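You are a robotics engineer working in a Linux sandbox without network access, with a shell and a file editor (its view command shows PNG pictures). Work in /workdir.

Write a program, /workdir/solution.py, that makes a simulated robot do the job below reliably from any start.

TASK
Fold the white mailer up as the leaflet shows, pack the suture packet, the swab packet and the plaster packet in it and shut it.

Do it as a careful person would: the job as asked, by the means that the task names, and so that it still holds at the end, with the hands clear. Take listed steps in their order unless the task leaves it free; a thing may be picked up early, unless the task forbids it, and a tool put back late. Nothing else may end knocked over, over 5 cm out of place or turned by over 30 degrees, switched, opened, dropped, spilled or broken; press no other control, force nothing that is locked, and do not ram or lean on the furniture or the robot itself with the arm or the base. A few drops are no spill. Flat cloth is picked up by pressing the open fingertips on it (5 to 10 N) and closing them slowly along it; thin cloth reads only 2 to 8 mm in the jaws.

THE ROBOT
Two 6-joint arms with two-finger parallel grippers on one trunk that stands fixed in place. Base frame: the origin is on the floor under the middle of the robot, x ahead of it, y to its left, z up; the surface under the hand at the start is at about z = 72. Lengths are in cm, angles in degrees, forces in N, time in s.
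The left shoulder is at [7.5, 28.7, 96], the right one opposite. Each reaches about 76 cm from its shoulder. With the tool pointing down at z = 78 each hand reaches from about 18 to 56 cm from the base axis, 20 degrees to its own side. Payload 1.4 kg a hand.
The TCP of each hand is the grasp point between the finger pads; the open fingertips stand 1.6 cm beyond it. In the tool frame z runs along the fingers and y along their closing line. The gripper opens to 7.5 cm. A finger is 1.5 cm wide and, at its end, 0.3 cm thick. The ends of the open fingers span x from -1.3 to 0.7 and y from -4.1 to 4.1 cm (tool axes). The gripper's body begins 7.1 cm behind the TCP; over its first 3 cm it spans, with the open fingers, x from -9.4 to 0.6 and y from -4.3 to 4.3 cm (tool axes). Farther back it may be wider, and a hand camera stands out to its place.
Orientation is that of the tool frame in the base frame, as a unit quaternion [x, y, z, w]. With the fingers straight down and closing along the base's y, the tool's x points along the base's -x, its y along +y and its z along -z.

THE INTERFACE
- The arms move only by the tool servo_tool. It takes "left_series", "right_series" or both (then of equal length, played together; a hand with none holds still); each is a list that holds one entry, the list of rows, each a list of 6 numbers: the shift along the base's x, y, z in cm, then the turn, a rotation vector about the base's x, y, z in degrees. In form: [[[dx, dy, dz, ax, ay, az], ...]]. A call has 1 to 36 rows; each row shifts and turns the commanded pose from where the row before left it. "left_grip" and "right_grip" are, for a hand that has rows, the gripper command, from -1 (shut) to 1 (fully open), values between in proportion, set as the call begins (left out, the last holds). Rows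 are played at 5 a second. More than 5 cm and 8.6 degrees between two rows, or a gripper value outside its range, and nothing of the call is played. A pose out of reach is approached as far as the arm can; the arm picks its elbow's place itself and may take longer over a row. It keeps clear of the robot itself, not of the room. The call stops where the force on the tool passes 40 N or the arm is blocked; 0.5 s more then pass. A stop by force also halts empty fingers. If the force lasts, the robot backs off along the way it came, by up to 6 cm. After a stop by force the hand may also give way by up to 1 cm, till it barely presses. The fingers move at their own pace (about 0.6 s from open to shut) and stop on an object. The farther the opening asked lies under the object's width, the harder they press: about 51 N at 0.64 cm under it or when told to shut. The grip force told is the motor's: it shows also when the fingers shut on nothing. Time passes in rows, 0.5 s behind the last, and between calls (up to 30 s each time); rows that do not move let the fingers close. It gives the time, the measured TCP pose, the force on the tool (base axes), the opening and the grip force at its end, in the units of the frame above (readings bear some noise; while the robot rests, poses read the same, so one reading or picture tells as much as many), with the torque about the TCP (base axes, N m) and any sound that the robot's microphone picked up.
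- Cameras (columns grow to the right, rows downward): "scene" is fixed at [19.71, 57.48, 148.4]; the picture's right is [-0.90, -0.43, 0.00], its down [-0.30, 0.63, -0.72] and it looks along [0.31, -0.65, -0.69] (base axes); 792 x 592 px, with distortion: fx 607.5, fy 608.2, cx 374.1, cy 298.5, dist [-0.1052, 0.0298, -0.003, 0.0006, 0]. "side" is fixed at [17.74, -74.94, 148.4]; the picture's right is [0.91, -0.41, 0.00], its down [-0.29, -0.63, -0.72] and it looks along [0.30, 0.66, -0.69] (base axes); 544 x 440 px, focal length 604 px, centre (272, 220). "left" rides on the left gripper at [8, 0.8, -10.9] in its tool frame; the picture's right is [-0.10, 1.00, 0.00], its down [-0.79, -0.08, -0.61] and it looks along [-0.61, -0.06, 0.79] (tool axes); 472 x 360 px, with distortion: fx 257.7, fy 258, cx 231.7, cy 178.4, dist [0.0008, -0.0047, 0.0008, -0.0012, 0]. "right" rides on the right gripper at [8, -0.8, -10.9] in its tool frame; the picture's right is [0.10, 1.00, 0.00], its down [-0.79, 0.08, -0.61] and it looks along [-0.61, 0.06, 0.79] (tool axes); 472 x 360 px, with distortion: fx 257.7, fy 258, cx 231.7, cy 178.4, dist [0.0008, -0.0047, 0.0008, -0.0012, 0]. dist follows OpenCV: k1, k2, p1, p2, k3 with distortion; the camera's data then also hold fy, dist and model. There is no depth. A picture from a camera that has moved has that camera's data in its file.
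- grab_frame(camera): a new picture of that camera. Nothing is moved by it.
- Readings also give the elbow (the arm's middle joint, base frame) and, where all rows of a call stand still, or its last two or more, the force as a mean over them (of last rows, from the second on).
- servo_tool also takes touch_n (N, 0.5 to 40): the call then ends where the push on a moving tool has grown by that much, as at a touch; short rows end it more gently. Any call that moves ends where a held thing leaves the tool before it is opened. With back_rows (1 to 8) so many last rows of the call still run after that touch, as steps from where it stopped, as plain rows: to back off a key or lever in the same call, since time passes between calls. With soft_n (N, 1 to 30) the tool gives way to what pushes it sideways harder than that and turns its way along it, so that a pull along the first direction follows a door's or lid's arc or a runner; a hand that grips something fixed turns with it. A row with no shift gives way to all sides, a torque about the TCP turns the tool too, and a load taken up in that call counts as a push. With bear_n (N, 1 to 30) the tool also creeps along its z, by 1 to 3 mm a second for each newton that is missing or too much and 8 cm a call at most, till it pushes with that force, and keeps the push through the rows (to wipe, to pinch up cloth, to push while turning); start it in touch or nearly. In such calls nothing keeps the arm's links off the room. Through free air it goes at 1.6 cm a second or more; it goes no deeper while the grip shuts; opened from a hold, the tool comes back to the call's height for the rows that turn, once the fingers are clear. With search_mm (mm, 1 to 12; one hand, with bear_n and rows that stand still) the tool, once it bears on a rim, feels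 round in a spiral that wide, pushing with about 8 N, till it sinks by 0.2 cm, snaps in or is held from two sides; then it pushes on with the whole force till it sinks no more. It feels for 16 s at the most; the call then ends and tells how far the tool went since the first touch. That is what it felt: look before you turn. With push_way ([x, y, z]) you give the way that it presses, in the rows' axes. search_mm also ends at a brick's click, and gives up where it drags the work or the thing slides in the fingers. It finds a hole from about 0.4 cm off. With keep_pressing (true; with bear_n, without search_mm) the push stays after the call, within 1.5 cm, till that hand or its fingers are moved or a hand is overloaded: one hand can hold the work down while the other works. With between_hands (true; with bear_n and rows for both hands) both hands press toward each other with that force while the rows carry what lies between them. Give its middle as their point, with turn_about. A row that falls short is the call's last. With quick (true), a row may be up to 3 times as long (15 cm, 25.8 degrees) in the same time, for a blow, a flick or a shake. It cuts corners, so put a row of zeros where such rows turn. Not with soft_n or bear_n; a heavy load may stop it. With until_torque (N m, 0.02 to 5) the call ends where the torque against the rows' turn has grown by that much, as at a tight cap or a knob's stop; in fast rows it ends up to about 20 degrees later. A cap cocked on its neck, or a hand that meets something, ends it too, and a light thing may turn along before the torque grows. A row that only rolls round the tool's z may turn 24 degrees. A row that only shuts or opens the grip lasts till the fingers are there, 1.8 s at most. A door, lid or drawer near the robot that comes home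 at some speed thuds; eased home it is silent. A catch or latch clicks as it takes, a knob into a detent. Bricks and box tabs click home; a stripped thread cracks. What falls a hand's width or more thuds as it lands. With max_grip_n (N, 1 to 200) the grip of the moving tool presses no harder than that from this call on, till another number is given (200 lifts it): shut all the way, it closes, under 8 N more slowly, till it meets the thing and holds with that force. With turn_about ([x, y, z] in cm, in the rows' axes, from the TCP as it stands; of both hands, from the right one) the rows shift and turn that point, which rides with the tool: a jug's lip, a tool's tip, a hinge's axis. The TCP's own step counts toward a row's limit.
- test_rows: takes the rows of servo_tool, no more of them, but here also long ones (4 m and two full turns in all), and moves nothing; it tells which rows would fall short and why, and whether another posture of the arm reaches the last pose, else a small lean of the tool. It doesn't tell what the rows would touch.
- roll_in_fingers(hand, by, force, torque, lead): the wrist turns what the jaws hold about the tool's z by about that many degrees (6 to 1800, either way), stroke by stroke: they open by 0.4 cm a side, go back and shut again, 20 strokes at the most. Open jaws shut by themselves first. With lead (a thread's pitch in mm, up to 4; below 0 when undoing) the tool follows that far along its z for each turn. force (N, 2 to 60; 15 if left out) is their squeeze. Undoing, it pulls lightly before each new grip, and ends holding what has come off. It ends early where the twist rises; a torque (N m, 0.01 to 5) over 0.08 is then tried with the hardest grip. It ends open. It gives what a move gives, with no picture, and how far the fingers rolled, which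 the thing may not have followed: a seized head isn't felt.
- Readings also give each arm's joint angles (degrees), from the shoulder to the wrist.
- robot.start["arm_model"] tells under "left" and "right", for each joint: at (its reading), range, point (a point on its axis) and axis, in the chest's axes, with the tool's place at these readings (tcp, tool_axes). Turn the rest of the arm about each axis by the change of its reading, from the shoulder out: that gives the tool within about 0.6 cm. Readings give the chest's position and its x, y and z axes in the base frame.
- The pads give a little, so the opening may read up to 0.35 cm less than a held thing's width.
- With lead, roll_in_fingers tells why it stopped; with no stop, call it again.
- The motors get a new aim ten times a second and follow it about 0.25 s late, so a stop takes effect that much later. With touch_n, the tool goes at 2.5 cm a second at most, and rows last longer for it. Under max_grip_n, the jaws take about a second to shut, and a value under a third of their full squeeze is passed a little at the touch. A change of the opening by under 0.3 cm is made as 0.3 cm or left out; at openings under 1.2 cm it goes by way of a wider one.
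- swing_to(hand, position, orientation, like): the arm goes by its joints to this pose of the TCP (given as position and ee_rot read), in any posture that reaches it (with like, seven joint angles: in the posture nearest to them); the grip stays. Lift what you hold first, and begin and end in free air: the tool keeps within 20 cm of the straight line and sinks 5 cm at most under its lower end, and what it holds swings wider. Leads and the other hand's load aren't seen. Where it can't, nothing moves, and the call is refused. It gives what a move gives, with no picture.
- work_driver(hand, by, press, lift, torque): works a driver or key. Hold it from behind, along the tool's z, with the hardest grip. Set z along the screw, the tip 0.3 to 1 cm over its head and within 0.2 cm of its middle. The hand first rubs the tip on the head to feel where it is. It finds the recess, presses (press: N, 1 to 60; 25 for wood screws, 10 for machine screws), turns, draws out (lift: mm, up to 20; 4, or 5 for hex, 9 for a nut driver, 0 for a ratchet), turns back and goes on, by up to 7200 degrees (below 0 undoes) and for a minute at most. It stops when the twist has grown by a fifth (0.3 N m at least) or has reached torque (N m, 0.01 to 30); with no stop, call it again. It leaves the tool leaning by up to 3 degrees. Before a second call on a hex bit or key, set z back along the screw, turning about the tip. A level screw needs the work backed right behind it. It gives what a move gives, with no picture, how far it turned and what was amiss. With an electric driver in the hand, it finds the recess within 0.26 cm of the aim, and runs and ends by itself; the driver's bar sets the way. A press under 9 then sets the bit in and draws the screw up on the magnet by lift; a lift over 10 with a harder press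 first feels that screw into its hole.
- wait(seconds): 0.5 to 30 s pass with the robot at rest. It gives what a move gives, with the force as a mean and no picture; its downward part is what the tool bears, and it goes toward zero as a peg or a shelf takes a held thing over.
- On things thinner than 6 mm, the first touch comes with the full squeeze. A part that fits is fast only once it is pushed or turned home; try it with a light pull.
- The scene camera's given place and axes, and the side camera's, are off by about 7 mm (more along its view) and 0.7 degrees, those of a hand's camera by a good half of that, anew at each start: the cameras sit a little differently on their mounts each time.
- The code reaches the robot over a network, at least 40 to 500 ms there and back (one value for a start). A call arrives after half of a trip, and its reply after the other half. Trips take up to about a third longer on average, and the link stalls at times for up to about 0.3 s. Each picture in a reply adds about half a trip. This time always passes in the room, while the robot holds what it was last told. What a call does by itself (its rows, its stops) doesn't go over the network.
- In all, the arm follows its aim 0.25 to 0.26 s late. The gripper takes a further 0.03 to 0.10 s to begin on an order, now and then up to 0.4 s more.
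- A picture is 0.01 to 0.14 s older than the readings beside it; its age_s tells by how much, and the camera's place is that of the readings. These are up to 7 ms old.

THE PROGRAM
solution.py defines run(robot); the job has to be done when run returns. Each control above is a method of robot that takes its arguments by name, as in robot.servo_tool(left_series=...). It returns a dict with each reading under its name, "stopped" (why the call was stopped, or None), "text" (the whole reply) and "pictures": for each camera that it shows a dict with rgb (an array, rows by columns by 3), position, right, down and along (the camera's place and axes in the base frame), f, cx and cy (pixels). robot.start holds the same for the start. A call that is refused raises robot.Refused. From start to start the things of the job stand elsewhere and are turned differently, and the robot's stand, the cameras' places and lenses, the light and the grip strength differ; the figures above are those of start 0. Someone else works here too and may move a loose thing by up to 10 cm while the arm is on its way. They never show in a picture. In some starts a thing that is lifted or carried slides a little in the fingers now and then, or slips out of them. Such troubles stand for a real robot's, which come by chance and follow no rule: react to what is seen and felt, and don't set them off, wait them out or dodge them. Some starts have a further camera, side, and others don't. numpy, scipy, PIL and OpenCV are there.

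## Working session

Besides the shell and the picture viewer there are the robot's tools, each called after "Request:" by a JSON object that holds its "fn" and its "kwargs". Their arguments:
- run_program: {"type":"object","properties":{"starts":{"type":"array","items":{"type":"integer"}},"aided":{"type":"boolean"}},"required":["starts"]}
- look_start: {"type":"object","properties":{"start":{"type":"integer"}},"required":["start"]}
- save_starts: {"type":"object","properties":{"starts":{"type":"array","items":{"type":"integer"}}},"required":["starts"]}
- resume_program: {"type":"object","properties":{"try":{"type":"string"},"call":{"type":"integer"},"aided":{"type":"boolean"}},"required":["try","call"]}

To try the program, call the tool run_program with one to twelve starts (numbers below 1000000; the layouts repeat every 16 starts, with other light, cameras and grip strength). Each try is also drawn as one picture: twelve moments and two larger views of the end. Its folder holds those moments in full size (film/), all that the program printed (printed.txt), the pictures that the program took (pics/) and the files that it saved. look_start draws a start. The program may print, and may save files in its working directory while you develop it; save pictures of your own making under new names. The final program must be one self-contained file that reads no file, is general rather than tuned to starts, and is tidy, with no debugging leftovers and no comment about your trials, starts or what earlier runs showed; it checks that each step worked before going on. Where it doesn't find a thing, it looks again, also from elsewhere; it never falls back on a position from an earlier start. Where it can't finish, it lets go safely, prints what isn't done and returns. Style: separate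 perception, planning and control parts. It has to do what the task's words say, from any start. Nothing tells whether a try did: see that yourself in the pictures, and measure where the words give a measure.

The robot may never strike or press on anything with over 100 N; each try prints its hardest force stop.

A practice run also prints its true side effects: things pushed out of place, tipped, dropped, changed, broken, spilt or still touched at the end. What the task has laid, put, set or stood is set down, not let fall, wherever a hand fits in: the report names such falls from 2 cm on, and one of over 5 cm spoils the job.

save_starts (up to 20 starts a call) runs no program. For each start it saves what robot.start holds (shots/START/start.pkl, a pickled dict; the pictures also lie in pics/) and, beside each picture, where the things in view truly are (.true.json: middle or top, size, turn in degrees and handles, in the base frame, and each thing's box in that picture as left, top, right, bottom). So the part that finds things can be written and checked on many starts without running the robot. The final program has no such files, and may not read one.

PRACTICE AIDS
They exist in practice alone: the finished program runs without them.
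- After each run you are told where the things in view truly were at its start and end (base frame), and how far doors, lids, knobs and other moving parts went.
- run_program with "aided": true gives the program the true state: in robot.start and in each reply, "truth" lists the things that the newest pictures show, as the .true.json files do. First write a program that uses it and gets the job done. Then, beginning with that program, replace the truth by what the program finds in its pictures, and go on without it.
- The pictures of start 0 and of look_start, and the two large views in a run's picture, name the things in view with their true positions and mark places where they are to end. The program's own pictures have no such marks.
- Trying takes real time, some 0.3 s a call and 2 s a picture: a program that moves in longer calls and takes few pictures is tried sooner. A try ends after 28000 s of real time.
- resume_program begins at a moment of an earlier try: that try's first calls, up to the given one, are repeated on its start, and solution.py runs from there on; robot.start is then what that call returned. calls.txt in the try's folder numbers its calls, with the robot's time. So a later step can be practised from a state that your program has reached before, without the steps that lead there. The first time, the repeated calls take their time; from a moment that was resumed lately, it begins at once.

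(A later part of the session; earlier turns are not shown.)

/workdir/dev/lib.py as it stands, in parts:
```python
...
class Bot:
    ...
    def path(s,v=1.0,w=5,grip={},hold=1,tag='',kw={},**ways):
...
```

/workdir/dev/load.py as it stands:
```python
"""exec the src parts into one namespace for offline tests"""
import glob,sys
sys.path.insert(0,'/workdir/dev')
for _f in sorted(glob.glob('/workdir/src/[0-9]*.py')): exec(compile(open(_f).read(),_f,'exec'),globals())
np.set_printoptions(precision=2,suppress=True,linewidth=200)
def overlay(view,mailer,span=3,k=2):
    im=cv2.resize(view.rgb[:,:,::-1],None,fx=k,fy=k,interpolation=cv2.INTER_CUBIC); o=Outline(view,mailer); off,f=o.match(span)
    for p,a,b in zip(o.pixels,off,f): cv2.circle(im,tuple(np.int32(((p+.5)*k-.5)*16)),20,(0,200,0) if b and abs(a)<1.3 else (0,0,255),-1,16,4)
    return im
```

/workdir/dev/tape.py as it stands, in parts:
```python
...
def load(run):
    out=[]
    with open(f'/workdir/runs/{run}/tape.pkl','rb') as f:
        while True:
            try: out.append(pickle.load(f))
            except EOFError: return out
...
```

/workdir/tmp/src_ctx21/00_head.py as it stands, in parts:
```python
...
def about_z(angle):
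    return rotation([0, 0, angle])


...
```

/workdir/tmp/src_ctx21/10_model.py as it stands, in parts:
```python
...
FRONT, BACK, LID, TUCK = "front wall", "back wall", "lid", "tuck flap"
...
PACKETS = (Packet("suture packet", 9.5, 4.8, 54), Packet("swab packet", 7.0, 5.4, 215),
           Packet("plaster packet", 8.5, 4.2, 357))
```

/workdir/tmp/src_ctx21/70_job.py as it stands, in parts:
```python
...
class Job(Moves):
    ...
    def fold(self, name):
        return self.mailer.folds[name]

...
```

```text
truly, at the start (base frame, cm): white mailer middle [50.7, -14.5, 72.1], turned 94.0 degrees; suture packet middle [48.2, 27.9, 72.8], turned 141.0 degrees; white mailer inside top [50.3, -14.5, 72.3], turned 94.0 degrees; swab packet middle [56.6, 14.3, 72.8], turned -147.0 degrees; plaster packet middle [36.8, -46.1, 72.8], turned -140.0 degrees; white mailer left lid wing middle [34.4, -26.0, 72.1], turned to 0.0 degrees (shut 90.0, open 0.0); white mailer lid middle [33.7, -15.5, 72.1], turned to -0.0 degrees (shut 90.0, open 0.0); white mailer tuck flap middle [25.7, -16.0, 72.1], turned to -0.0 degrees (shut 90.0, open 0.0); white mailer left back ear middle [43.0, -26.3, 72.1], turned to 0.0 degrees (shut 90.0, open 0.0); white mailer back wall middle [42.1, -15.0, 72.1], turned to -0.0 degrees (shut 90.0, open 0.0); white mailer right lid wing middle [33.1, -5.0, 72.1], turned to 0.0 degrees (shut 90.0, open 0.0); white mailer left outer wall middle [51.5, -26.9, 72.1], turned to -0.0 degrees (shut 90.0, open 0.0); white mailer left wall top middle [51.7, -30.4, 72.1], turned to 0.0 degrees (shut 90.0, open 0.0); white mailer right back ear middle [41.5, -3.6, 72.1], turned to 0.0 degrees (shut 90.0, open 0.0); white mailer left inner wall middle [51.9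, -33.8, 72.1], turned to 0.0 degrees (shut 90.0, open 0.0); white mailer right inner wall middle [49.4, 4.9, 72.1], turned to 0.0 degrees (shut 90.0, open 0.0)
truly, at the end (base frame, cm): white mailer middle [42.5, 1.1, 72.1], turned -89.0 degrees; suture packet middle [44.4, 0.9, 73.1], turned 88.0 degrees; white mailer inside top [42.9, 1.1, 72.3], turned -89.0 degrees; swab packet middle [44.3, 1.0, 74.7], turned 89.0 degrees; plaster packet middle [43.7, 1.3, 76.3], turned -84.0 degrees; suture hank middle [28.8, 36.1, 75.7], turned -90.0 degrees; suture hank middle [28.8, 39.1, 75.7], turned -90.0 degrees; suture hank middle [28.8, 42.1, 75.7], turned -90.0 degrees; suture hank middle [28.8, 45.1, 75.7], turned -90.0 degrees; suture hank middle [28.8, 48.1, 75.7], turned -90.0 degrees; hank block middle [28.8, 43.5, 73.4], turned -90.0 degrees; suture hank middle [28.8, 51.1, 75.7], turned -90.0 degrees; domed lid middle [43.3, 45.0, 75.5], turned -90.0 degrees; white mailer left wall top middle [42.4, 10.1, 78.5], turned to 79.2 degrees (shut 90.0, open 0.0); white mailer right wall top middle [42.6, -7.9, 78.4], turned to 93.0 degrees (shut 90.0, open 0.0); white mailer left front ear middle [39.3, 10.0, 75.2], turned to 89.5 degrees (shut 90.0, open 0.0)
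truly, parts that move: white mailer left lid wing turns from 90 (shut) to 0 (open) degrees: 0 at the start, -4.4 to 172 on the way, 93.1 at the end; white mailer lid turns from 90 (shut) to 0 (open) degrees: -0 at the start, -18.9 to 91.3 on the way, 91.3 at the end; white mailer tuck flap turns from 90 (shut) to 0 (open) degrees: -0 at the start, -0.1 to 127.9 on the way, 88.3 at the end; white mailer left back ear turns from 90 (shut) to 0 (open) degrees: 0 at the start, -11.9 to 140.9 on the way, 89.5 at the end; white mailer back wall turns from 90 (shut) to 0 (open) degrees: -0 at the start, -0.3 to 142.9 on the way, 91.2 at the end; white mailer right lid wing turns from 90 (shut) to 0 (open) degrees: 0 at the start, 0 to 172 on the way, 92.4 at the end; white mailer left outer wall turns from 90 (shut) to 0 (open) degrees: -0 at the start, -1.7 to 90.4 on the way, 89.7 at the end; white mailer left wall top turns from 90 (shut) to 0 (open) degrees: 0 at the start, -5.4 to 90 on the way, 79.2 at the end
laying the mailer straight: stopped in row 3 (right hand): the force on the tool passed its limit at 40 N (the readings are from after the stop); the commanded pose is now the measured one
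DONE

start 117: the program ran to its end; ended at 1165 s after 498 calls; force stops 1, the hardest at 40 N; side effects: none; picture: runs/060_start117/film.png
truly, at the start (base frame, cm): white mailer middle [40.7, 7.5, 72.1], turned -67.0 degrees; suture packet middle [37.7, 42.0, 72.8], turned -28.0 degrees; white mailer inside top [41.1, 7.7, 72.3], turned -67.0 degrees; swab packet middle [54.5, 36.7, 72.8], turned -62.0 degrees; plaster packet middle [52.9, -21.1, 72.8], turned -138.0 degrees; white mailer left inner wall middle [33.1, 25.3, 72.1], turned to 0.0 degrees (shut 90.0, open 0.0); white mailer left wall top middle [34.4, 22.2, 72.1], turned to 0.0 degrees (shut 90.0, open 0.0); white mailer left outer wall middle [35.8, 19.0, 72.1], turned to -0.0 degrees (shut 90.0, open 0.0); white mailer left back ear middle [43.9, 21.3, 72.1], turned to 0.0 degrees (shut 90.0, open 0.0); suture hank middle [28.8, 51.1, 75.7], turned -90.0 degrees; white mailer left front ear middle [28.5, 14.6, 72.1], turned to -0.0 degrees (shut 90.0, open 0.0); white mailer right front ear middle [37.4, -6.3, 72.1], turned to -0.0 degrees (shut 90.0, open 0.0); white mailer front wall middle [32.8, 4.1, 72.1], turned to 0.0 degrees (shut 90.0, open 0.0); suture hank middle [28.8, 54.1, 75.7], turned -90.0 degrees; white mailer left lid wing middle [52.1, 23.8, 72.1], turned to 0.0 degrees (shut 90.0, open 0.0); white mailer right outer wall middle [45.6, -4.0, 72.1], turned to -0.0 degrees (shut 90.0, open 0.0)
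truly, at the end (base frame, cm): white mailer middle [40.5, 0.4, 72.1], turned -93.0 degrees; suture packet middle [42.5, 0.6, 73.1], turned -93.0 degrees; swab packet middle [42.2, 0.3, 74.7], turned -92.0 degrees; suture hank middle [28.8, 51.1, 75.7], turned -90.0 degrees; suture hank middle [28.8, 54.1, 75.7], turned -90.0 degrees; suture hank middle [28.8, 57.1, 75.7], turned -90.0 degrees; white mailer left wall top middle [40.9, 9.4, 78.5], turned to 82.7 degrees (shut 90.0, open 0.0); white mailer right wall top middle [40.1, -8.7, 78.5], turned to 89.5 degrees (shut 90.0, open 0.0); white mailer left front ear middle [37.9, 9.5, 75.2], turned to 89.5 degrees (shut 90.0, open 0.0); white mailer left outer wall middle [41.0, 9.7, 75.3], turned to 89.6 degrees (shut 90.0, open 0.0); white mailer left inner wall middle [40.9, 9.0, 75.4], turned to 96.6 degrees (shut 90.0, open 0.0); suture hank middle [28.8, 60.1, 75.7], turned -90.0 degrees; white mailer left lid wing middle [41.0, 8.4, 75.9], turned to 92.8 degrees (shut 90.0, open 0.0); white mailer right outer wall middle [40.1, -9.0, 75.3], turned to 89.6 degrees (shut 90.0, open 0.0); white mailer right inner wall middle [40.1, -8.3, 75.4], turned to 89.9 degrees (shut 90.0, open 0.0); hank block middle [28.8, 58.5, 73.4], turned -90.0 degrees
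truly, parts that move: white mailer left inner wall turns from 90 (shut) to 0 (open) degrees: 0 at the start, 0 to 107.1 on the way, 96.6 at the end; white mailer left wall top turns from 90 (shut) to 0 (open) degrees: 0 at the start, -5.4 to 98.1 on the way, 82.7 at the end; white mailer left outer wall turns from 90 (shut) to 0 (open) degrees: -0 at the start, -1.6 to 90.4 on the way, 89.6 at the end; white mailer left back ear turns from 90 (shut) to 0 (open) degrees: 0 at the start, -6.1 to 141.1 on the way, 89.5 at the end; white mailer left front ear turns from 90 (shut) to 0 (open) degrees: -0 at the start, -3.1 to 161.6 on the way, 89.5 at the end; white mailer right front ear turns from 90 (shut) to 0 (open) degrees: -0 at the start, -3.1 to 162.6 on the way, 89.5 at the end; white mailer front wall turns from 90 (shut) to 0 (open) degrees: 0 at the start, 0 to 136.2 on the way, 89.2 at the end; white mailer left lid wing turns from 90 (shut) to 0 (open) degrees: 0 at the start, -7.5 to 172 on the way, 92.8 at the end
laying the mailer straight: stopped in row 5 (left hand): the force on the tool passed its limit at 40 N (the readings are from after the stop); the commanded pose is now the measured one
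DONE

start 118: the program ran to its end; ended at 1158 s after 504 calls; force stops 0; side effects: none; picture: runs/060_start118/film.png
truly, at the start (base frame, cm): white mailer middle [45.1, -14.3, 72.1], turned -153.0 degrees; suture packet middle [40.0, 10.7, 72.8], turned 24.0 degrees; white mailer inside top [45.3, -14.6, 72.3], turned -153.0 degrees; swab packet middle [53.5, 21.8, 72.8], turned -125.0 degrees; plaster packet middle [38.5, -48.3, 72.8], turned 135.0 degrees; suture hank middle [38.8, 45.1, 75.7], turned -90.0 degrees; suture hank middle [38.8, 48.1, 75.7], turned -90.0 degrees; suture hank middle [38.8, 42.1, 75.7], turned -90.0 degrees; suture hank middle [38.8, 51.1, 75.7], turned -90.0 degrees; suture hank middle [38.8, 39.1, 75.7], turned -90.0 degrees; suture hank middle [38.8, 36.1, 75.7], turned -90.0 degrees; hank block middle [38.8, 43.5, 73.4], turned -90.0 degrees; domed lid middle [53.3, 45.0, 75.5], turned -90.0 degrees; white mailer right wall top middle [30.9, -21.7, 72.1], turned to -0.0 degrees (shut 90.0, open 0.0); white mailer right outer wall middle [34.0, -20.0, 72.1], turned to -0.0 degrees (shut 90.0, open 0.0); white mailer right inner wall middle [27.9, -23.2, 72.1], turned to -0.0 degrees (shut 90.0, open 0.0)
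truly, at the end (base frame, cm): white mailer middle [39.9, 0.5, 72.1], turned -94.0 degrees; suture packet middle [42.2, 1.2, 73.1], turned -94.0 degrees; swab packet middle [41.6, 1.3, 74.7], turned 87.0 degrees; plaster packet middle [41.0, -0.1, 76.3], turned -94.0 degrees; suture hank middle [38.8, 39.1, 75.7], turned -90.0 degrees; suture hank middle [38.8, 42.1, 75.7], turned -90.0 degrees; suture hank middle [38.8, 45.1, 75.7], turned -90.0 degrees; suture hank middle [38.8, 48.1, 75.7], turned -90.0 degrees; hank block middle [38.8, 43.5, 73.4], turned -90.0 degrees; suture hank middle [38.8, 51.1, 75.7], turned -90.0 degrees; white mailer left wall top middle [40.5, 9.5, 78.5], turned to 81.9 degrees (shut 90.0, open 0.0); white mailer right wall top middle [39.3, -8.5, 78.4], turned to 93.0 degrees (shut 90.0, open 0.0); white mailer left outer wall middle [40.6, 9.9, 75.3], turned to 89.6 degrees (shut 90.0, open 0.0); white mailer left lid wing middle [40.5, 8.6, 76.1], turned to 92.1 degrees (shut 90.0, open 0.0); white mailer right front ear middle [36.2, -8.3, 75.2], turned to 89.5 degrees (shut 90.0, open 0.0); white mailer left inner wall middle [40.5, 9.1, 75.4], turned to 97.4 degrees (shut 90.0, open 0.0)
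truly, parts that move: white mailer right wall top turns from 90 (shut) to 0 (open) degrees: -0 at the start, -5.2 to 98 on the way, 93 at the end; white mailer right outer wall turns from 90 (shut) to 0 (open) degrees: -0 at the start, -2.9 to 90.4 on the way, 89.6 at the end; white mailer right inner wall turns from 90 (shut) to 0 (open) degrees: -0 at the start, -0.1 to 110.1 on the way, 86.3 at the end; white mailer right back ear turns from 90 (shut) to 0 (open) degrees: 0 at the start, -12.3 to 145.7 on the way, 89.5 at the end; white mailer right lid wing turns from 90 (shut) to 0 (open) degrees: 0 at the start, 0 to 172 on the way, 91.8 at the end; white mailer front wall turns from 90 (shut) to 0 (open) degrees: 0 at the start, 0 to 138 on the way, 89.1 at the end; white mailer left front ear turns from 90 (shut) to 0 (open) degrees: -0 at the start, -6.3 to 160 on the way, 89.5 at the end; white mailer right front ear turns from 90 (shut) to 0 (open) degrees: -0 at the start, -6.3 to 166.4 on the way, 89.5 at the end
DONE

start 121: the program ran to its end; ended at 1183 s after 486 calls; force stops 0; side effects: none; picture: runs/060_start121/film.png
truly, at the start (base frame, cm): white mailer middle [39.3, 10.5, 72.1], turned -95.0 degrees; suture packet middle [41.1, 48.0, 72.8], turned -169.0 degrees; white mailer inside top [39.7, 10.5, 72.3], turned -95.0 degrees; swab packet middle [64.5, 25.7, 72.8], turned 40.0 degrees; plaster packet middle [42.7, -30.7, 72.8], turned -121.0 degrees; white mailer right inner wall middle [37.6, -8.8, 72.1], turned to 0.0 degrees (shut 90.0, open 0.0); white mailer right wall top middle [37.9, -5.4, 72.1], turned to 0.0 degrees (shut 90.0, open 0.0); white mailer right front ear middle [29.9, -0.1, 72.1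], turned to -0.0 degrees (shut 90.0, open 0.0); white mailer right outer wall middle [38.2, -2.0, 72.1], turned to -0.0 degrees (shut 90.0, open 0.0); white mailer left front ear middle [31.9, 22.6, 72.1], turned to -0.0 degrees (shut 90.0, open 0.0); white mailer right back ear middle [46.7, -1.6, 72.1], turned to 0.0 degrees (shut 90.0, open 0.0); white mailer left wall top middle [40.7, 26.4, 72.1], turned to 0.0 degrees (shut 90.0, open 0.0); white mailer left inner wall middle [41.0, 29.8, 72.1], turned to 0.0 degrees (shut 90.0, open 0.0); white mailer left outer wall middle [40.4, 23.0, 72.1], turned to -0.0 degrees (shut 90.0, open 0.0); white mailer front wall middle [30.8, 11.3, 72.1], turned to -0.0 degrees (shut 90.0, open 0.0); white mailer left back ear middle [48.7, 21.1, 72.1], turned to 0.0 degrees (shut 90.0, open 0.0)
truly, at the end (base frame, cm): white mailer middle [42.3, 1.1, 72.1], turned -88.0 degrees; suture packet middle [44.5, 1.9, 73.1], turned 91.0 degrees; swab packet middle [43.9, 1.9, 74.7], turned -88.0 degrees; plaster packet middle [43.7, 0.8, 76.3], turned -88.0 degrees; white mailer left wall top middle [42.1, 10.1, 78.5], turned to 81.6 degrees (shut 90.0, open 0.0); suture hank middle [38.8, 56.1, 75.7], turned -90.0 degrees; white mailer right wall top middle [42.6, -7.9, 78.5], turned to 83.8 degrees (shut 90.0, open 0.0); white mailer left front ear middle [39.0, 10.0, 75.2], turned to 89.5 degrees (shut 90.0, open 0.0); white mailer left outer wall middle [42.1, 10.4, 75.3], turned to 89.6 degrees (shut 90.0, open 0.0); white mailer right front ear middle [39.6, -8.0, 75.2], turned to 89.5 degrees (shut 90.0, open 0.0); white mailer left inner wall middle [42.1, 9.7, 75.5], turned to 97.6 degrees (shut 90.0, open 0.0); white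 mailer left lid wing middle [42.2, 9.2, 75.9], turned to 92.3 degrees (shut 90.0, open 0.0); suture hank middle [38.8, 59.1, 75.7], turned -90.0 degrees; white mailer right outer wall middle [42.6, -8.3, 75.3], turned to 89.6 degrees (shut 90.0, open 0.0); white mailer right inner wall middle [42.6, -7.5, 75.4], turned to 95.5 degrees (shut 90.0, open 0.0); white mailer left back ear middle [45.0, 10.2, 75.1], turned to 89.5 degrees (shut 90.0, open 0.0)
truly, parts that move: white mailer right inner wall turns from 90 (shut) to 0 (open) degrees: 0 at the start, 0 to 106 on the way, 95.5 at the end; white mailer right wall top turns from 90 (shut) to 0 (open) degrees: 0 at the start, -5.6 to 89.1 on the way, 83.8 at the end; white mailer right front ear turns from 90 (shut) to 0 (open) degrees: -0 at the start, -0.3 to 161.7 on the way, 89.5 at the end; white mailer right outer wall turns from 90 (shut) to 0 (open) degrees: -0 at the start, -3.3 to 90.4 on the way, 89.6 at the end; white mailer left front ear turns from 90 (shut) to 0 (open) degrees: -0 at the start, -0.3 to 159.7 on the way, 89.5 at the end; white mailer right back ear turns from 90 (shut) to 0 (open) degrees: 0 at the start, -4.4 to 140.5 on the way, 89.5 at the end; white mailer left wall top turns from 90 (shut) to 0 (open) degrees: 0 at the start, -5.3 to 98 on the way, 81.6 at the end; white mailer left inner wall turns from 90 (shut) to 0 (open) degrees: 0 at the start, 0 to 108.3 on the way, 97.6 at the end
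DONE

start 123: the program ran to its end; ended at 1306 s after 528 calls; force stops 1, the hardest at 40 N; side effects: none; picture: runs/060_start123/film.png
truly, at the start (base frame, cm): white mailer middle [44.1, -11.8, 72.1], turned -88.0 degrees; suture packet middle [49.0, 23.5, 72.8], turned 33.0 degrees; white mailer inside top [44.5, -11.8, 72.3], turned -88.0 degrees; swab packet middle [56.5, 11.1, 72.8], turned 153.0 degrees; plaster packet middle [56.6, -41.6, 72.8], turned 8.0 degrees; white mailer right front ear middle [36.0, -23.4, 72.1], turned to -0.0 degrees (shut 90.0, open 0.0); white mailer front wall middle [35.6, -12.0, 72.1], turned to -0.0 degrees (shut 90.0, open 0.0); white mailer right outer wall middle [44.5, -24.3, 72.1], turned to -0.0 degrees (shut 90.0, open 0.0); white mailer right wall top middle [44.6, -27.8, 72.1], turned to 0.0 degrees (shut 90.0, open 0.0); suture hank middle [43.8, 42.1, 75.7], turned -90.0 degrees; suture hank middle [43.8, 45.1, 75.7], turned -90.0 degrees; suture hank middle [43.8, 39.1, 75.7], turned -90.0 degrees; suture hank middle [43.8, 48.1, 75.7], turned -90.0 degrees; white mailer right inner wall middle [44.7, -31.2, 72.1], turned to 0.0 degrees (shut 90.0, open 0.0); suture hank middle [43.8, 36.1, 75.7], turned -90.0 degrees; suture hank middle [43.8, 51.1, 75.7], turned -90.0 degrees
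truly, at the end (base frame, cm): white mailer middle [42.4, -1.2, 72.1], turned -85.0 degrees; suture packet middle [44.3, -0.7, 73.1], turned -86.0 degrees; swab packet middle [43.8, -0.5, 74.7], turned 93.0 degrees; plaster packet middle [43.8, -1.8, 76.3], turned 94.0 degrees; suture hank middle [43.8, 36.1, 75.7], turned -90.0 degrees; suture hank middle [43.8, 39.1, 75.7], turned -90.0 degrees; hank block middle [43.8, 43.5, 73.4], turned -90.0 degrees; white mailer right wall top middle [43.2, -10.2, 78.4], turned to 93.0 degrees (shut 90.0, open 0.0); white mailer right front ear middle [40.1, -10.4, 75.2], turned to 89.5 degrees (shut 90.0, open 0.0); white mailer left wall top middle [41.7, 7.8, 78.5], turned to 81.4 degrees (shut 90.0, open 0.0); white mailer right outer wall middle [43.2, -10.5, 75.3], turned to 89.6 degrees (shut 90.0, open 0.0); white mailer right inner wall middle [43.1, -9.8, 75.3], turned to 86.3 degrees (shut 90.0, open 0.0); white mailer right lid wing middle [43.2, -9.2, 75.9], turned to 92.9 degrees (shut 90.0, open 0.0); white mailer left outer wall middle [41.7, 8.2, 75.3], turned to 89.6 degrees (shut 90.0, open 0.0); white mailer right back ear middle [46.1, -9.9, 75.1], turned to 89.5 degrees (shut 90.0, open 0.0); white mailer left inner wall middle [41.8, 7.5, 75.5], turned to 97.9 degrees (shut 90.0, open 0.0)
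truly, parts that move: white mailer right front ear turns from 90 (shut) to 0 (open) degrees: -0 at the start, -0 to 161.3 on the way, 89.5 at the end; white mailer front wall turns from 90 (shut) to 0 (open) degrees: -0 at the start, -0 to 130.4 on the way, 89.2 at the end; white mailer right outer wall turns from 90 (shut) to 0 (open) degrees: -0 at the start, -2.8 to 90.4 on the way, 89.6 at the end; white mailer right wall top turns from 90 (shut) to 0 (open) degrees: 0 at the start, -5.2 to 98.3 on the way, 93 at the end; white mailer right inner wall turns from 90 (shut) to 0 (open) degrees: 0 at the start, 0 to 111.2 on the way, 86.3 at the end; white mailer left wall top turns from 90 (shut) to 0 (open) degrees: 0 at the start, -5.3 to 98.2 on the way, 81.4 at the end; white mailer left inner wall turns from 90 (shut) to 0 (open) degrees: 0 at the start, 0 to 108.9 on the way, 97.9 at the end; white mailer left outer wall turns from 90 (shut) to 0 (open) degrees: -0 at the start, -1.6 to 90.4 on the way, 89.6 at the end
locking a side wall: stopped in row 2 (right hand): the force on the tool passed its limit at 40 N (the readings are from after the stop); the commanded pose is now the measured one
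packing the plaster packet: the plaster packet is not in the fingers
folding a wing in: a hand fell short in row 1 (row 1: the arm can't take that pose from this posture; short by 0.0 cm and 3.0 degrees)
DONE

start 124: the program ran to its end; ended at 1265 s after 543 calls; force stops 1, the hardest at 40 N; side effects: none; picture: runs/060_start124/film.png
truly, at the start (base frame, cm): white mailer middle [49.3, -17.7, 72.1], turned 16.0 degrees; suture packet middle [40.4, 18.5, 72.8], turned -80.0 degrees; white mailer inside top [49.2, -17.3, 72.3], turned 16.0 degrees; swab packet middle [55.3, 22.5, 72.8], turned 41.0 degrees; plaster packet middle [45.5, -42.3, 72.8], turned -144.0 degrees; white mailer left wall top middle [34.0, -22.1, 72.1], turned to -0.0 degrees (shut 90.0, open 0.0); white mailer tuck flap middle [42.4, 6.3, 72.1], turned to -0.0 degrees (shut 90.0, open 0.0); white mailer left outer wall middle [37.3, -21.2, 72.1], turned to -0.0 degrees (shut 90.0, open 0.0); white mailer left lid wing middle [34.5, -4.3, 72.1], turned to 0.0 degrees (shut 90.0, open 0.0); white mailer left inner wall middle [30.7, -23.1, 72.1], turned to -0.0 degrees (shut 90.0, open 0.0); white mailer left back ear middle [36.1, -12.8, 72.1], turned to 0.0 degrees (shut 90.0, open 0.0); white mailer lid middle [44.6, -1.4, 72.1], turned to -0.0 degrees (shut 90.0, open 0.0); white mailer left front ear middle [40.8, -28.9, 72.1], turned to -0.0 degrees (shut 90.0, open 0.0); white mailer back wall middle [47.0, -9.4, 72.1], turned to -0.0 degrees (shut 90.0, open 0.0); white mailer front wall middle [51.7, -25.9, 72.1], turned to 0.0 degrees (shut 90.0, open 0.0); white mailer right lid wing middle [54.7, 1.5, 72.1], turned to 0.0 degrees (shut 90.0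, open 0.0)
truly, at the end (base frame, cm): white mailer middle [42.0, 2.6, 72.1], turned -91.0 degrees; suture packet middle [44.0, 2.9, 73.1], turned -92.0 degrees; white mailer inside top [42.4, 2.6, 72.3], turned -91.0 degrees; swab packet middle [43.4, 2.3, 74.7], turned -90.0 degrees; plaster packet middle [43.0, 4.9, 76.3], turned -91.0 degrees; suture hank middle [38.8, 46.1, 75.7], turned -90.0 degrees; suture hank middle [38.8, 49.1, 75.7], turned -90.0 degrees; suture hank middle [38.8, 52.1, 75.7], turned -90.0 degrees; white mailer left wall top middle [42.2, 11.6, 78.5], turned to 80.9 degrees (shut 90.0, open 0.0); white mailer left front ear middle [39.1, 11.7, 75.2], turned to 89.5 degrees (shut 90.0, open 0.0); suture hank middle [38.8, 55.1, 75.7], turned -90.0 degrees; white mailer left outer wall middle [42.2, 11.9, 75.3], turned to 89.6 degrees (shut 90.0, open 0.0); white mailer left inner wall middle [42.2, 11.2, 75.5], turned to 98.3 degrees (shut 90.0, open 0.0); white mailer left lid wing middle [42.3, 10.7, 75.9], turned to 92.5 degrees (shut 90.0, open 0.0); hank block middle [38.8, 53.5, 73.4], turned -90.0 degrees; white mailer left back ear middle [45.1, 11.5, 75.1], turned to 89.5 degrees (shut 90.0, open 0.0)
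truly, parts that move: white mailer left wall top turns from 90 (shut) to 0 (open) degrees: -0 at the start, -5.4 to 98.3 on the way, 80.9 at the end; white mailer tuck flap turns from 90 (shut) to 0 (open) degrees: -0 at the start, -0 to 134.9 on the way, 88.3 at the end; white mailer left outer wall turns from 90 (shut) to 0 (open) degrees: -0 at the start, -1.6 to 90.4 on the way, 89.6 at the end; white mailer left lid wing turns from 90 (shut) to 0 (open) degrees: 0 at the start, -7.1 to 172 on the way, 92.5 at the end; white mailer left inner wall turns from 90 (shut) to 0 (open) degrees: -0 at the start, -0 to 107.7 on the way, 98.3 at the end; white mailer left back ear turns from 90 (shut) to 0 (open) degrees: 0 at the start, -7.1 to 143.7 on the way, 89.5 at the end; white mailer lid turns from 90 (shut) to 0 (open) degrees: -0 at the start, -20 to 91.3 on the way, 91.3 at the end; white mailer left front ear turns from 90 (shut) to 0 (open) degrees: -0 at the start, -1.8 to 159.4 on the way, 89.5 at the end
locking a side wall: stopped in row 2 (right hand): the force on the tool passed its limit at 40 N (the readings are from after the stop); the commanded pose is now the measured one
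DONE

start 125: the program ran to its end; ended at 1133 s after 491 calls; force stops 0; side effects: none; picture: runs/060_start125/film.png
truly, at the start (base frame, cm): white mailer middle [36.0, -3.9, 72.1], turned -109.0 degrees; suture packet middle [47.2, 28.4, 72.8], turned 91.0 degrees; white mailer inside top [36.4, -4.0, 72.3], turned -109.0 degrees; swab packet middle [31.7, 24.3, 72.8], turned -169.0 degrees; plaster packet middle [48.3, -36.0, 72.8], turned 153.0 degrees; white mailer right outer wall middle [32.0, -15.7, 72.1], turned to -0.0 degrees (shut 90.0, open 0.0); white mailer right front ear middle [24.4, -12.0, 72.1], turned to -0.0 degrees (shut 90.0, open 0.0); white mailer right wall top middle [30.9, -19.0, 72.1], turned to 0.0 degrees (shut 90.0, open 0.0); white mailer front wall middle [28.0, -1.2, 72.1], turned to 0.0 degrees (shut 90.0, open 0.0); white mailer right back ear middle [40.4, -17.3, 72.1], turned to 0.0 degrees (shut 90.0, open 0.0); white mailer right inner wall middle [29.8, -22.3, 72.1], turned to 0.0 degrees (shut 90.0, open 0.0); white mailer back wall middle [44.2, -6.6, 72.1], turned to -0.0 degrees (shut 90.0, open 0.0); white mailer right lid wing middle [48.8, -19.3, 72.1], turned to 0.0 degrees (shut 90.0, open 0.0); white mailer left front ear middle [31.7, 9.6, 72.1], turned to -0.0 degrees (shut 90.0, open 0.0); white mailer left outer wall middle [40.0, 8.0, 72.1], turned to -0.0 degrees (shut 90.0, open 0.0); white mailer lid middle [52.1, -9.3, 72.1], turned to -0.0 degrees (shut 90.0, open 0.0)
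truly, at the end (base frame, cm): white mailer middle [41.0, 1.0, 72.1], turned -89.0 degrees; suture packet middle [42.7, 1.1, 73.1], turned 93.0 degrees; white mailer inside top [41.4, 1.0, 72.3], turned -89.0 degrees; swab packet middle [42.4, 1.0, 74.7], turned 92.0 degrees; plaster packet middle [42.2, 0.6, 76.3], turned -88.0 degrees; white mailer left wall top middle [40.8, 10.0, 78.4], turned to 93.5 degrees (shut 90.0, open 0.0); white mailer left front ear middle [37.7, 9.9, 75.2], turned to 89.5 degrees (shut 90.0, open 0.0); white mailer right wall top middle [41.2, -8.0, 78.5], turned to 83.1 degrees (shut 90.0, open 0.0); white mailer left outer wall middle [40.8, 10.4, 75.3], turned to 89.6 degrees (shut 90.0, open 0.0); white mailer left inner wall middle [40.8, 9.6, 75.3], turned to 85.9 degrees (shut 90.0, open 0.0); white mailer left lid wing middle [40.9, 9.1, 75.9], turned to 92.1 degrees (shut 90.0, open 0.0); white mailer right front ear middle [38.2, -8.1, 75.2], turned to 89.5 degrees (shut 90.0, open 0.0); white mailer left back ear middle [43.8, 10.1, 75.1], turned to 89.5 degrees (shut 90.0, open 0.0); white mailer right outer wall middle [41.3, -8.3, 75.3], turned to 89.6 degrees (shut 90.0, open 0.0); white mailer right inner wall middle [41.2, -7.6, 75.4], turned to 96.2 degrees (shut 90.0, open 0.0); white mailer right lid wing middle [41.3, -7.1, 75.9], turned to 92.4 degrees (shut 90.0, open 0.0)
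truly, parts that move: white mailer right outer wall turns from 90 (shut) to 0 (open) degrees: -0 at the start, -2.8 to 90.4 on the way, 89.6 at the end; white mailer right front ear turns from 90 (shut) to 0 (open) degrees: -0 at the start, -0.2 to 165.2 on the way, 89.5 at the end; white mailer right wall top turns from 90 (shut) to 0 (open) degrees: 0 at the start, -5.1 to 83.1 on the way, 83.1 at the end; white mailer front wall turns from 90 (shut) to 0 (open) degrees: 0 at the start, 0 to 134.3 on the way, 89.2 at the end; white mailer right back ear turns from 90 (shut) to 0 (open) degrees: 0 at the start, -11.2 to 146.1 on the way, 89.5 at the end; white mailer right inner wall turns from 90 (shut) to 0 (open) degrees: 0 at the start, -0.1 to 105.5 on the way, 96.2 at the end; white mailer back wall turns from 90 (shut) to 0 (open) degrees: -0 at the start, -0.1 to 142.4 on the way, 91.2 at the end; white mailer right lid wing turns from 90 (shut) to 0 (open) degrees: 0 at the start, -0.1 to 172 on the way, 92.4 at the end
DONE

start 126: the program ran to its end; ended at 1457 s after 552 calls; force stops 0; side effects: none; picture: runs/060_start126/film.png
truly, at the start (base frame, cm): white mailer middle [35.9, 0.8, 72.1], turned 35.0 degrees; suture packet middle [53.6, 23.8, 72.8], turned 65.0 degrees; white mailer inside top [35.6, 1.1, 72.3], turned 35.0 degrees; swab packet middle [40.7, 32.4, 72.8], turned -175.0 degrees; plaster packet middle [33.4, -43.9, 72.8], turned -75.0 degrees; white mailer left front ear middle [31.3, -12.6, 72.1], turned to -0.0 degrees (shut 90.0, open 0.0); white mailer left outer wall middle [25.6, -6.3, 72.1], turned to -0.0 degrees (shut 90.0, open 0.0); white mailer left wall top middle [22.7, -8.3, 72.1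], turned to -0.0 degrees (shut 90.0, open 0.0); white mailer front wall middle [40.7, -6.2, 72.1], turned to 0.0 degrees (shut 90.0, open 0.0); white mailer left inner wall middle [19.9, -10.2, 72.1], turned to -0.0 degrees (shut 90.0, open 0.0); suture hank middle [28.8, 47.1, 75.7], turned -90.0 degrees; suture hank middle [28.8, 50.1, 75.7], turned -90.0 degrees; suture hank middle [28.8, 44.1, 75.7], turned -90.0 degrees; suture hank middle [28.8, 53.1, 75.7], turned -90.0 degrees; suture hank middle [28.8, 41.1, 75.7], turned -90.0 degrees; white mailer left back ear middle [21.7, 1.3, 72.1], turned to 0.0 degrees (shut 90.0, open 0.0)
truly, at the end (base frame, cm): white mailer middle [42.2, 3.3, 72.1], turned -89.0 degrees; suture packet middle [44.2, 2.9, 73.1], turned 90.0 degrees; white mailer inside top [42.6, 3.3, 72.3], turned -89.0 degrees; swab packet middle [44.1, 1.9, 74.7], turned 90.0 degrees; plaster packet middle [45.0, 7.4, 75.2], turned 89.0 degrees; suture hank middle [28.8, 41.1, 75.7], turned -90.0 degrees; suture hank middle [28.8, 44.1, 75.7], turned -90.0 degrees; suture hank middle [28.8, 47.1, 75.7], turned -90.0 degrees; suture hank middle [28.8, 50.1, 75.7], turned -90.0 degrees; hank block middle [28.8, 48.5, 73.4], turned -90.0 degrees; suture hank middle [28.8, 53.1, 75.7], turned -90.0 degrees; white mailer left wall top middle [42.2, 12.3, 78.5], turned to 81.8 degrees (shut 90.0, open 0.0); suture hank middle [28.8, 56.1, 75.7], turned -90.0 degrees; domed lid middle [43.3, 50.0, 75.5], turned -90.0 degrees; white mailer left front ear middle [39.1, 12.2, 75.2], turned to 89.5 degrees (shut 90.0, open 0.0); white mailer left outer wall middle [42.2, 12.6, 75.3], turned to 89.7 degrees (shut 90.0, open 0.0)
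truly, parts that move: white mailer left front ear turns from 90 (shut) to 0 (open) degrees: -0 at the start, -0.5 to 165.7 on the way, 89.5 at the end; white mailer left outer wall turns from 90 (shut) to 0 (open) degrees: -0 at the start, -1.5 to 90.4 on the way, 89.7 at the end; white mailer left wall top turns from 90 (shut) to 0 (open) degrees: -0 at the start, -5.3 to 98.3 on the way, 81.8 at the end; white mailer front wall turns from 90 (shut) to 0 (open) degrees: 0 at the start, 0 to 134.5 on the way, 89.3 at the end; white mailer left inner wall turns from 90 (shut) to 0 (open) degrees: -0 at the start, -0 to 107.4 on the way, 98.5 at the end; white mailer left back ear turns from 90 (shut) to 0 (open) degrees: 0 at the start, -11.4 to 139.6 on the way, 89.5 at the end; white mailer right lid wing turns from 90 (shut) to 0 (open) degrees: 0 at the start, -4.1 to 172 on the way, 93.5 at the end; white mailer tuck flap turns from 90 (shut) to 0 (open) degrees: -0 at the start, -0 to 111.4 on the way, 88.1 at the end
folding the ears in: the mailer is not seen clearly
DONE

start 127: the program ran to its end; ended at 1233 s after 498 calls; force stops 0; side effects: none; picture: runs/060_start127/film.png
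truly, at the start (base frame, cm): white mailer middle [34.0, 6.9, 72.1], turned -90.0 degrees; suture packet middle [25.6, 37.1, 72.8], turned -93.0 degrees; white mailer inside top [34.4, 6.9, 72.3], turned -90.0 degrees; swab packet middle [53.2, 36.1, 72.8], turned 165.0 degrees; plaster packet middle [35.8, -24.4, 72.8], turned 148.0 degrees; white mailer left inner wall middle [33.9, 26.3, 72.1], turned to 0.0 degrees (shut 90.0, open 0.0); white mailer right front ear middle [25.6, -4.5, 72.1], turned to -0.0 degrees (shut 90.0, open 0.0); white mailer left wall top middle [33.9, 22.9, 72.1], turned to 0.0 degrees (shut 90.0, open 0.0); white mailer left outer wall middle [33.9, 19.4, 72.1], turned to -0.0 degrees (shut 90.0, open 0.0); white mailer right outer wall middle [34.0, -5.6, 72.1], turned to -0.0 degrees (shut 90.0, open 0.0); white mailer right wall top middle [34.0, -9.1, 72.1], turned to 0.0 degrees (shut 90.0, open 0.0); white mailer front wall middle [25.5, 6.9, 72.1], turned to 0.0 degrees (shut 90.0, open 0.0); white mailer left back ear middle [42.4, 18.3, 72.1], turned to 0.0 degrees (shut 90.0, open 0.0); white mailer right inner wall middle [34.0, -12.5, 72.1], turned to 0.0 degrees (shut 90.0, open 0.0); white mailer left front ear middle [25.5, 18.3, 72.1], turned to -0.0 degrees (shut 90.0, open 0.0); white mailer right back ear middle [42.4, -4.4, 72.1], turned to 0.0 degrees (shut 90.0, open 0.0)
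truly, at the end (base frame, cm): white mailer middle [40.7, 1.0, 72.1], turned -93.0 degrees; suture packet middle [42.7, 0.9, 73.1], turned 85.0 degrees; swab packet middle [42.1, 1.4, 74.7], turned 86.0 degrees; plaster packet middle [41.9, 1.7, 76.3], turned -92.0 degrees; suture hank middle [28.8, 51.1, 75.7], turned -90.0 degrees; suture hank middle [28.8, 54.1, 75.7], turned -90.0 degrees; suture hank middle [28.8, 57.1, 75.7], turned -90.0 degrees; white mailer left wall top middle [41.1, 10.0, 78.5], turned to 81.5 degrees (shut 90.0, open 0.0); white mailer right wall top middle [40.2, -8.0, 78.4], turned to 93.0 degrees (shut 90.0, open 0.0); white mailer left front ear middle [38.1, 10.2, 75.2], turned to 89.5 degrees (shut 90.0, open 0.0); white mailer left outer wall middle [41.1, 10.4, 75.3], turned to 89.6 degrees (shut 90.0, open 0.0); white mailer left inner wall middle [41.1, 9.7, 75.5], turned to 97.8 degrees (shut 90.0, open 0.0); white mailer right front ear middle [37.1, -7.8, 75.2], turned to 89.5 degrees (shut 90.0, open 0.0); suture hank middle [28.8, 60.1, 75.7], turned -90.0 degrees; white mailer left lid wing middle [41.2, 9.1, 75.9], turned to 92.7 degrees (shut 90.0, open 0.0); white mailer right outer wall middle [40.2, -8.3, 75.3], turned to 89.6 degrees (shut 90.0, open 0.0)
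truly, parts that move: white mailer left inner wall turns from 90 (shut) to 0 (open) degrees: 0 at the start, 0 to 109.4 on the way, 97.8 at the end; white mailer right front ear turns from 90 (shut) to 0 (open) degrees: -0 at the start, -5.2 to 165.3 on the way, 89.5 at the end; white mailer left wall top turns from 90 (shut) to 0 (open) degrees: 0 at the start, -5.4 to 98.2 on the way, 81.5 at the end; white mailer left outer wall turns from 90 (shut) to 0 (open) degrees: -0 at the start, -1.6 to 90.4 on the way, 89.6 at the end; white mailer right outer wall turns from 90 (shut) to 0 (open) degrees: -0 at the start, -3.2 to 90.4 on the way, 89.6 at the end; white mailer right wall top turns from 90 (shut) to 0 (open) degrees: 0 at the start, -5.5 to 98.1 on the way, 93 at the end; white mailer front wall turns from 90 (shut) to 0 (open) degrees: 0 at the start, 0 to 137.4 on the way, 89.2 at the end; white mailer left back ear turns from 90 (shut) to 0 (open) degrees: 0 at the start, -4.6 to 136.7 on the way, 89.5 at the end
DONE
```

```bash
cd /workdir; cat > tmp/fin.py <<'E'
import sys,glob,re; sys.path.insert(0,'/workdir/dev')
import load,ck
from load import *
for d in sorted(glob.glob(f'/workdir/runs/{sys.argv[1]}_start*')):
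    fs=sorted(glob.glob(d+'/ck_*.pkl'),key=lambda f:int(re.findall(r'ck_(\d+)',f)[0]))
    job,T,_,_=ck.load(open(fs[-1],'rb'),vars(load),None)
    m=T['white mailer']; R=about_z(m['yaw']+90); g=lambda n:T['white mailer '+n]['now']
    print(d[-3:],*[f'{n[:5]}{g(n):.0f}' for n in('lid','tuck flap','left lid wing','right lid wing','front wall','back wall')],'|',*[f"{p.name[:3]}{np.round((np.array(T[p.name]['centre'])-[*m['centre'][:2],72])@R,1)}t{T[p.name].get('tilt',0):.0f}" for p in PACKETS],'seen %.0f'%(job.fold(BACK)+job.fold(LID)))
E
python3 tmp/fin.py 060; grep -c WRONG runs/060_*/log.txt | tr '\n' ' '; grep -n "WRONG\|LOST\|TROUBLE" runs/060_*/log.txt | sed 's/runs.060_start//; s/.log.txt:[0-9]*//' | cut -c1-150
```

```text
113 lid91 tuck 88 left 93 right93 front89 back 91 | sut[2.1 0.2 1.1]t0 swa[1.7 0.  2.7]t0 pla[ 1.3 -0.5  4.3]t0 seen 179
114 lid91 tuck 88 left 92 right91 front89 back 91 | sut[2.2 0.4 1.1]t0 swa[1.6 0.5 2.7]t0 pla[ 1.3 -0.3  4.3]t0 seen 179
115 lid91 tuck 88 left 92 right92 front89 back 91 | sut[2.7 0.5 1.1]t0 swa[1.5 1.8 2.7]t0 pla[ 1.3 -0.3  4.3]t0 seen 179
116 lid91 tuck 88 left 93 right92 front89 back 91 | sut[ 1.9 -0.2  1.1]t0 swa[ 1.8 -0.1  2.7]t0 pla[1.2 0.2 4.3]t0 seen 179
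117 lid91 tuck 88 left 93 right92 front89 back 91 | sut[2.  0.3 1.1]t0 swa[ 1.7 -0.   2.7]t0 pla[ 1.3 -0.9  4.3]t0 seen 179
118 lid89 tuck 90 left 92 right92 front89 back 91 | sut[2.2 0.9 1.1]t0 swa[1.6 0.9 2.7]t0 pla[ 1.1 -0.5  4.3]t0 seen 178
121 lid91 tuck 88 left 92 right93 front89 back 91 | sut[2.2 0.7 1.1]t0 swa[1.6 0.7 2.7]t0 pla[ 1.4 -0.3  4.3]t0 seen 179
123 lid91 tuck 88 left 92 right93 front89 back 91 | sut[1.9 0.3 1.1]t0 swa[1.5 0.6 2.7]t0 pla[ 1.3 -0.7  4.3]t0 seen 182
124 lid91 tuck 88 left 92 right92 front89 back 91 | sut[2.  0.3 1.1]t0 swa[ 1.4 -0.3  2.7]t0 pla[1.  2.3 4.3]t0 seen 182
125 lid91 tuck 88 left 92 right92 front89 back 91 | sut[1.7 0.1 1.1]t0 swa[ 1.4 -0.   2.7]t0 pla[ 1.2 -0.4  4.3]t0 seen 180
126 lid92 tuck 88 left 88 right94 front89 back 91 | sut[ 2.  -0.4  1.1]t0 swa[ 1.9 -1.4  2.7]t0 pla[2.9 4.1 3.2]t31 seen 179
127 lid91 tuck 88 left 93 right93 front89 back 91 | sut[2.  0.  1.1]t0 swa[1.4 0.5 2.7]t0 pla[1.2 0.8 4.3]t0 seen 180
runs/060_start113/log.txt:0 runs/060_start114/log.txt:0 runs/060_start115/log.txt:0 runs/060_start116/log.txt:0 runs/060_start117/log.txt:0 runs/060_start118/log.txt:0 runs/060_start121/log.txt:0 runs/060_start123/log.txt:0 runs/060_start124/log.txt:0 runs/060_start125/log.txt:0 runs/060_start126/log.txt:3 runs/060_start127/log.txt:0 114:59 TROUBLE the plaster packet is not in the fingers
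116:177 TROUBLE stopped in row 3 (right hand): the force on the tool passed its limit at 40 N (the readings are from after the stop); the commanded po
117:87 TROUBLE stopped in row 5 (left hand): the force on the tool passed its limit at 40 N (the readings are from after the stop); the commanded pose
123:336 TROUBLE stopped in row 2 (right hand): the force on the tool passed its limit at 40 N (the readings are from after the stop); the commanded po
123:456 TROUBLE a hand fell short in row 1 (row 1: the arm can't take that pose from this posture; short by 0.0 cm and 3.0 degrees)
124:362 TROUBLE stopped in row 2 (right hand): the force on the tool passed its limit at 40 N (the readings are from after the stop); the commanded po
126:247 SEEN 1v 0.3s 0.76/331 d 0.04 0.03 -0.2 front67+12 Lfe86-90 WRONG 
126:254 SEEN 1v 0.3s 0.48/328 d 0.04 0.03 -0.2 front67+12 back64+11 Lfe86-90 WRONG LOST
126:257 TROUBLE the mailer is not seen clearly
126:261 SEEN 2v 1.5s 0.84/994 d -0.02 -0.03 0.2 Lfe86-89 WRONG 
```

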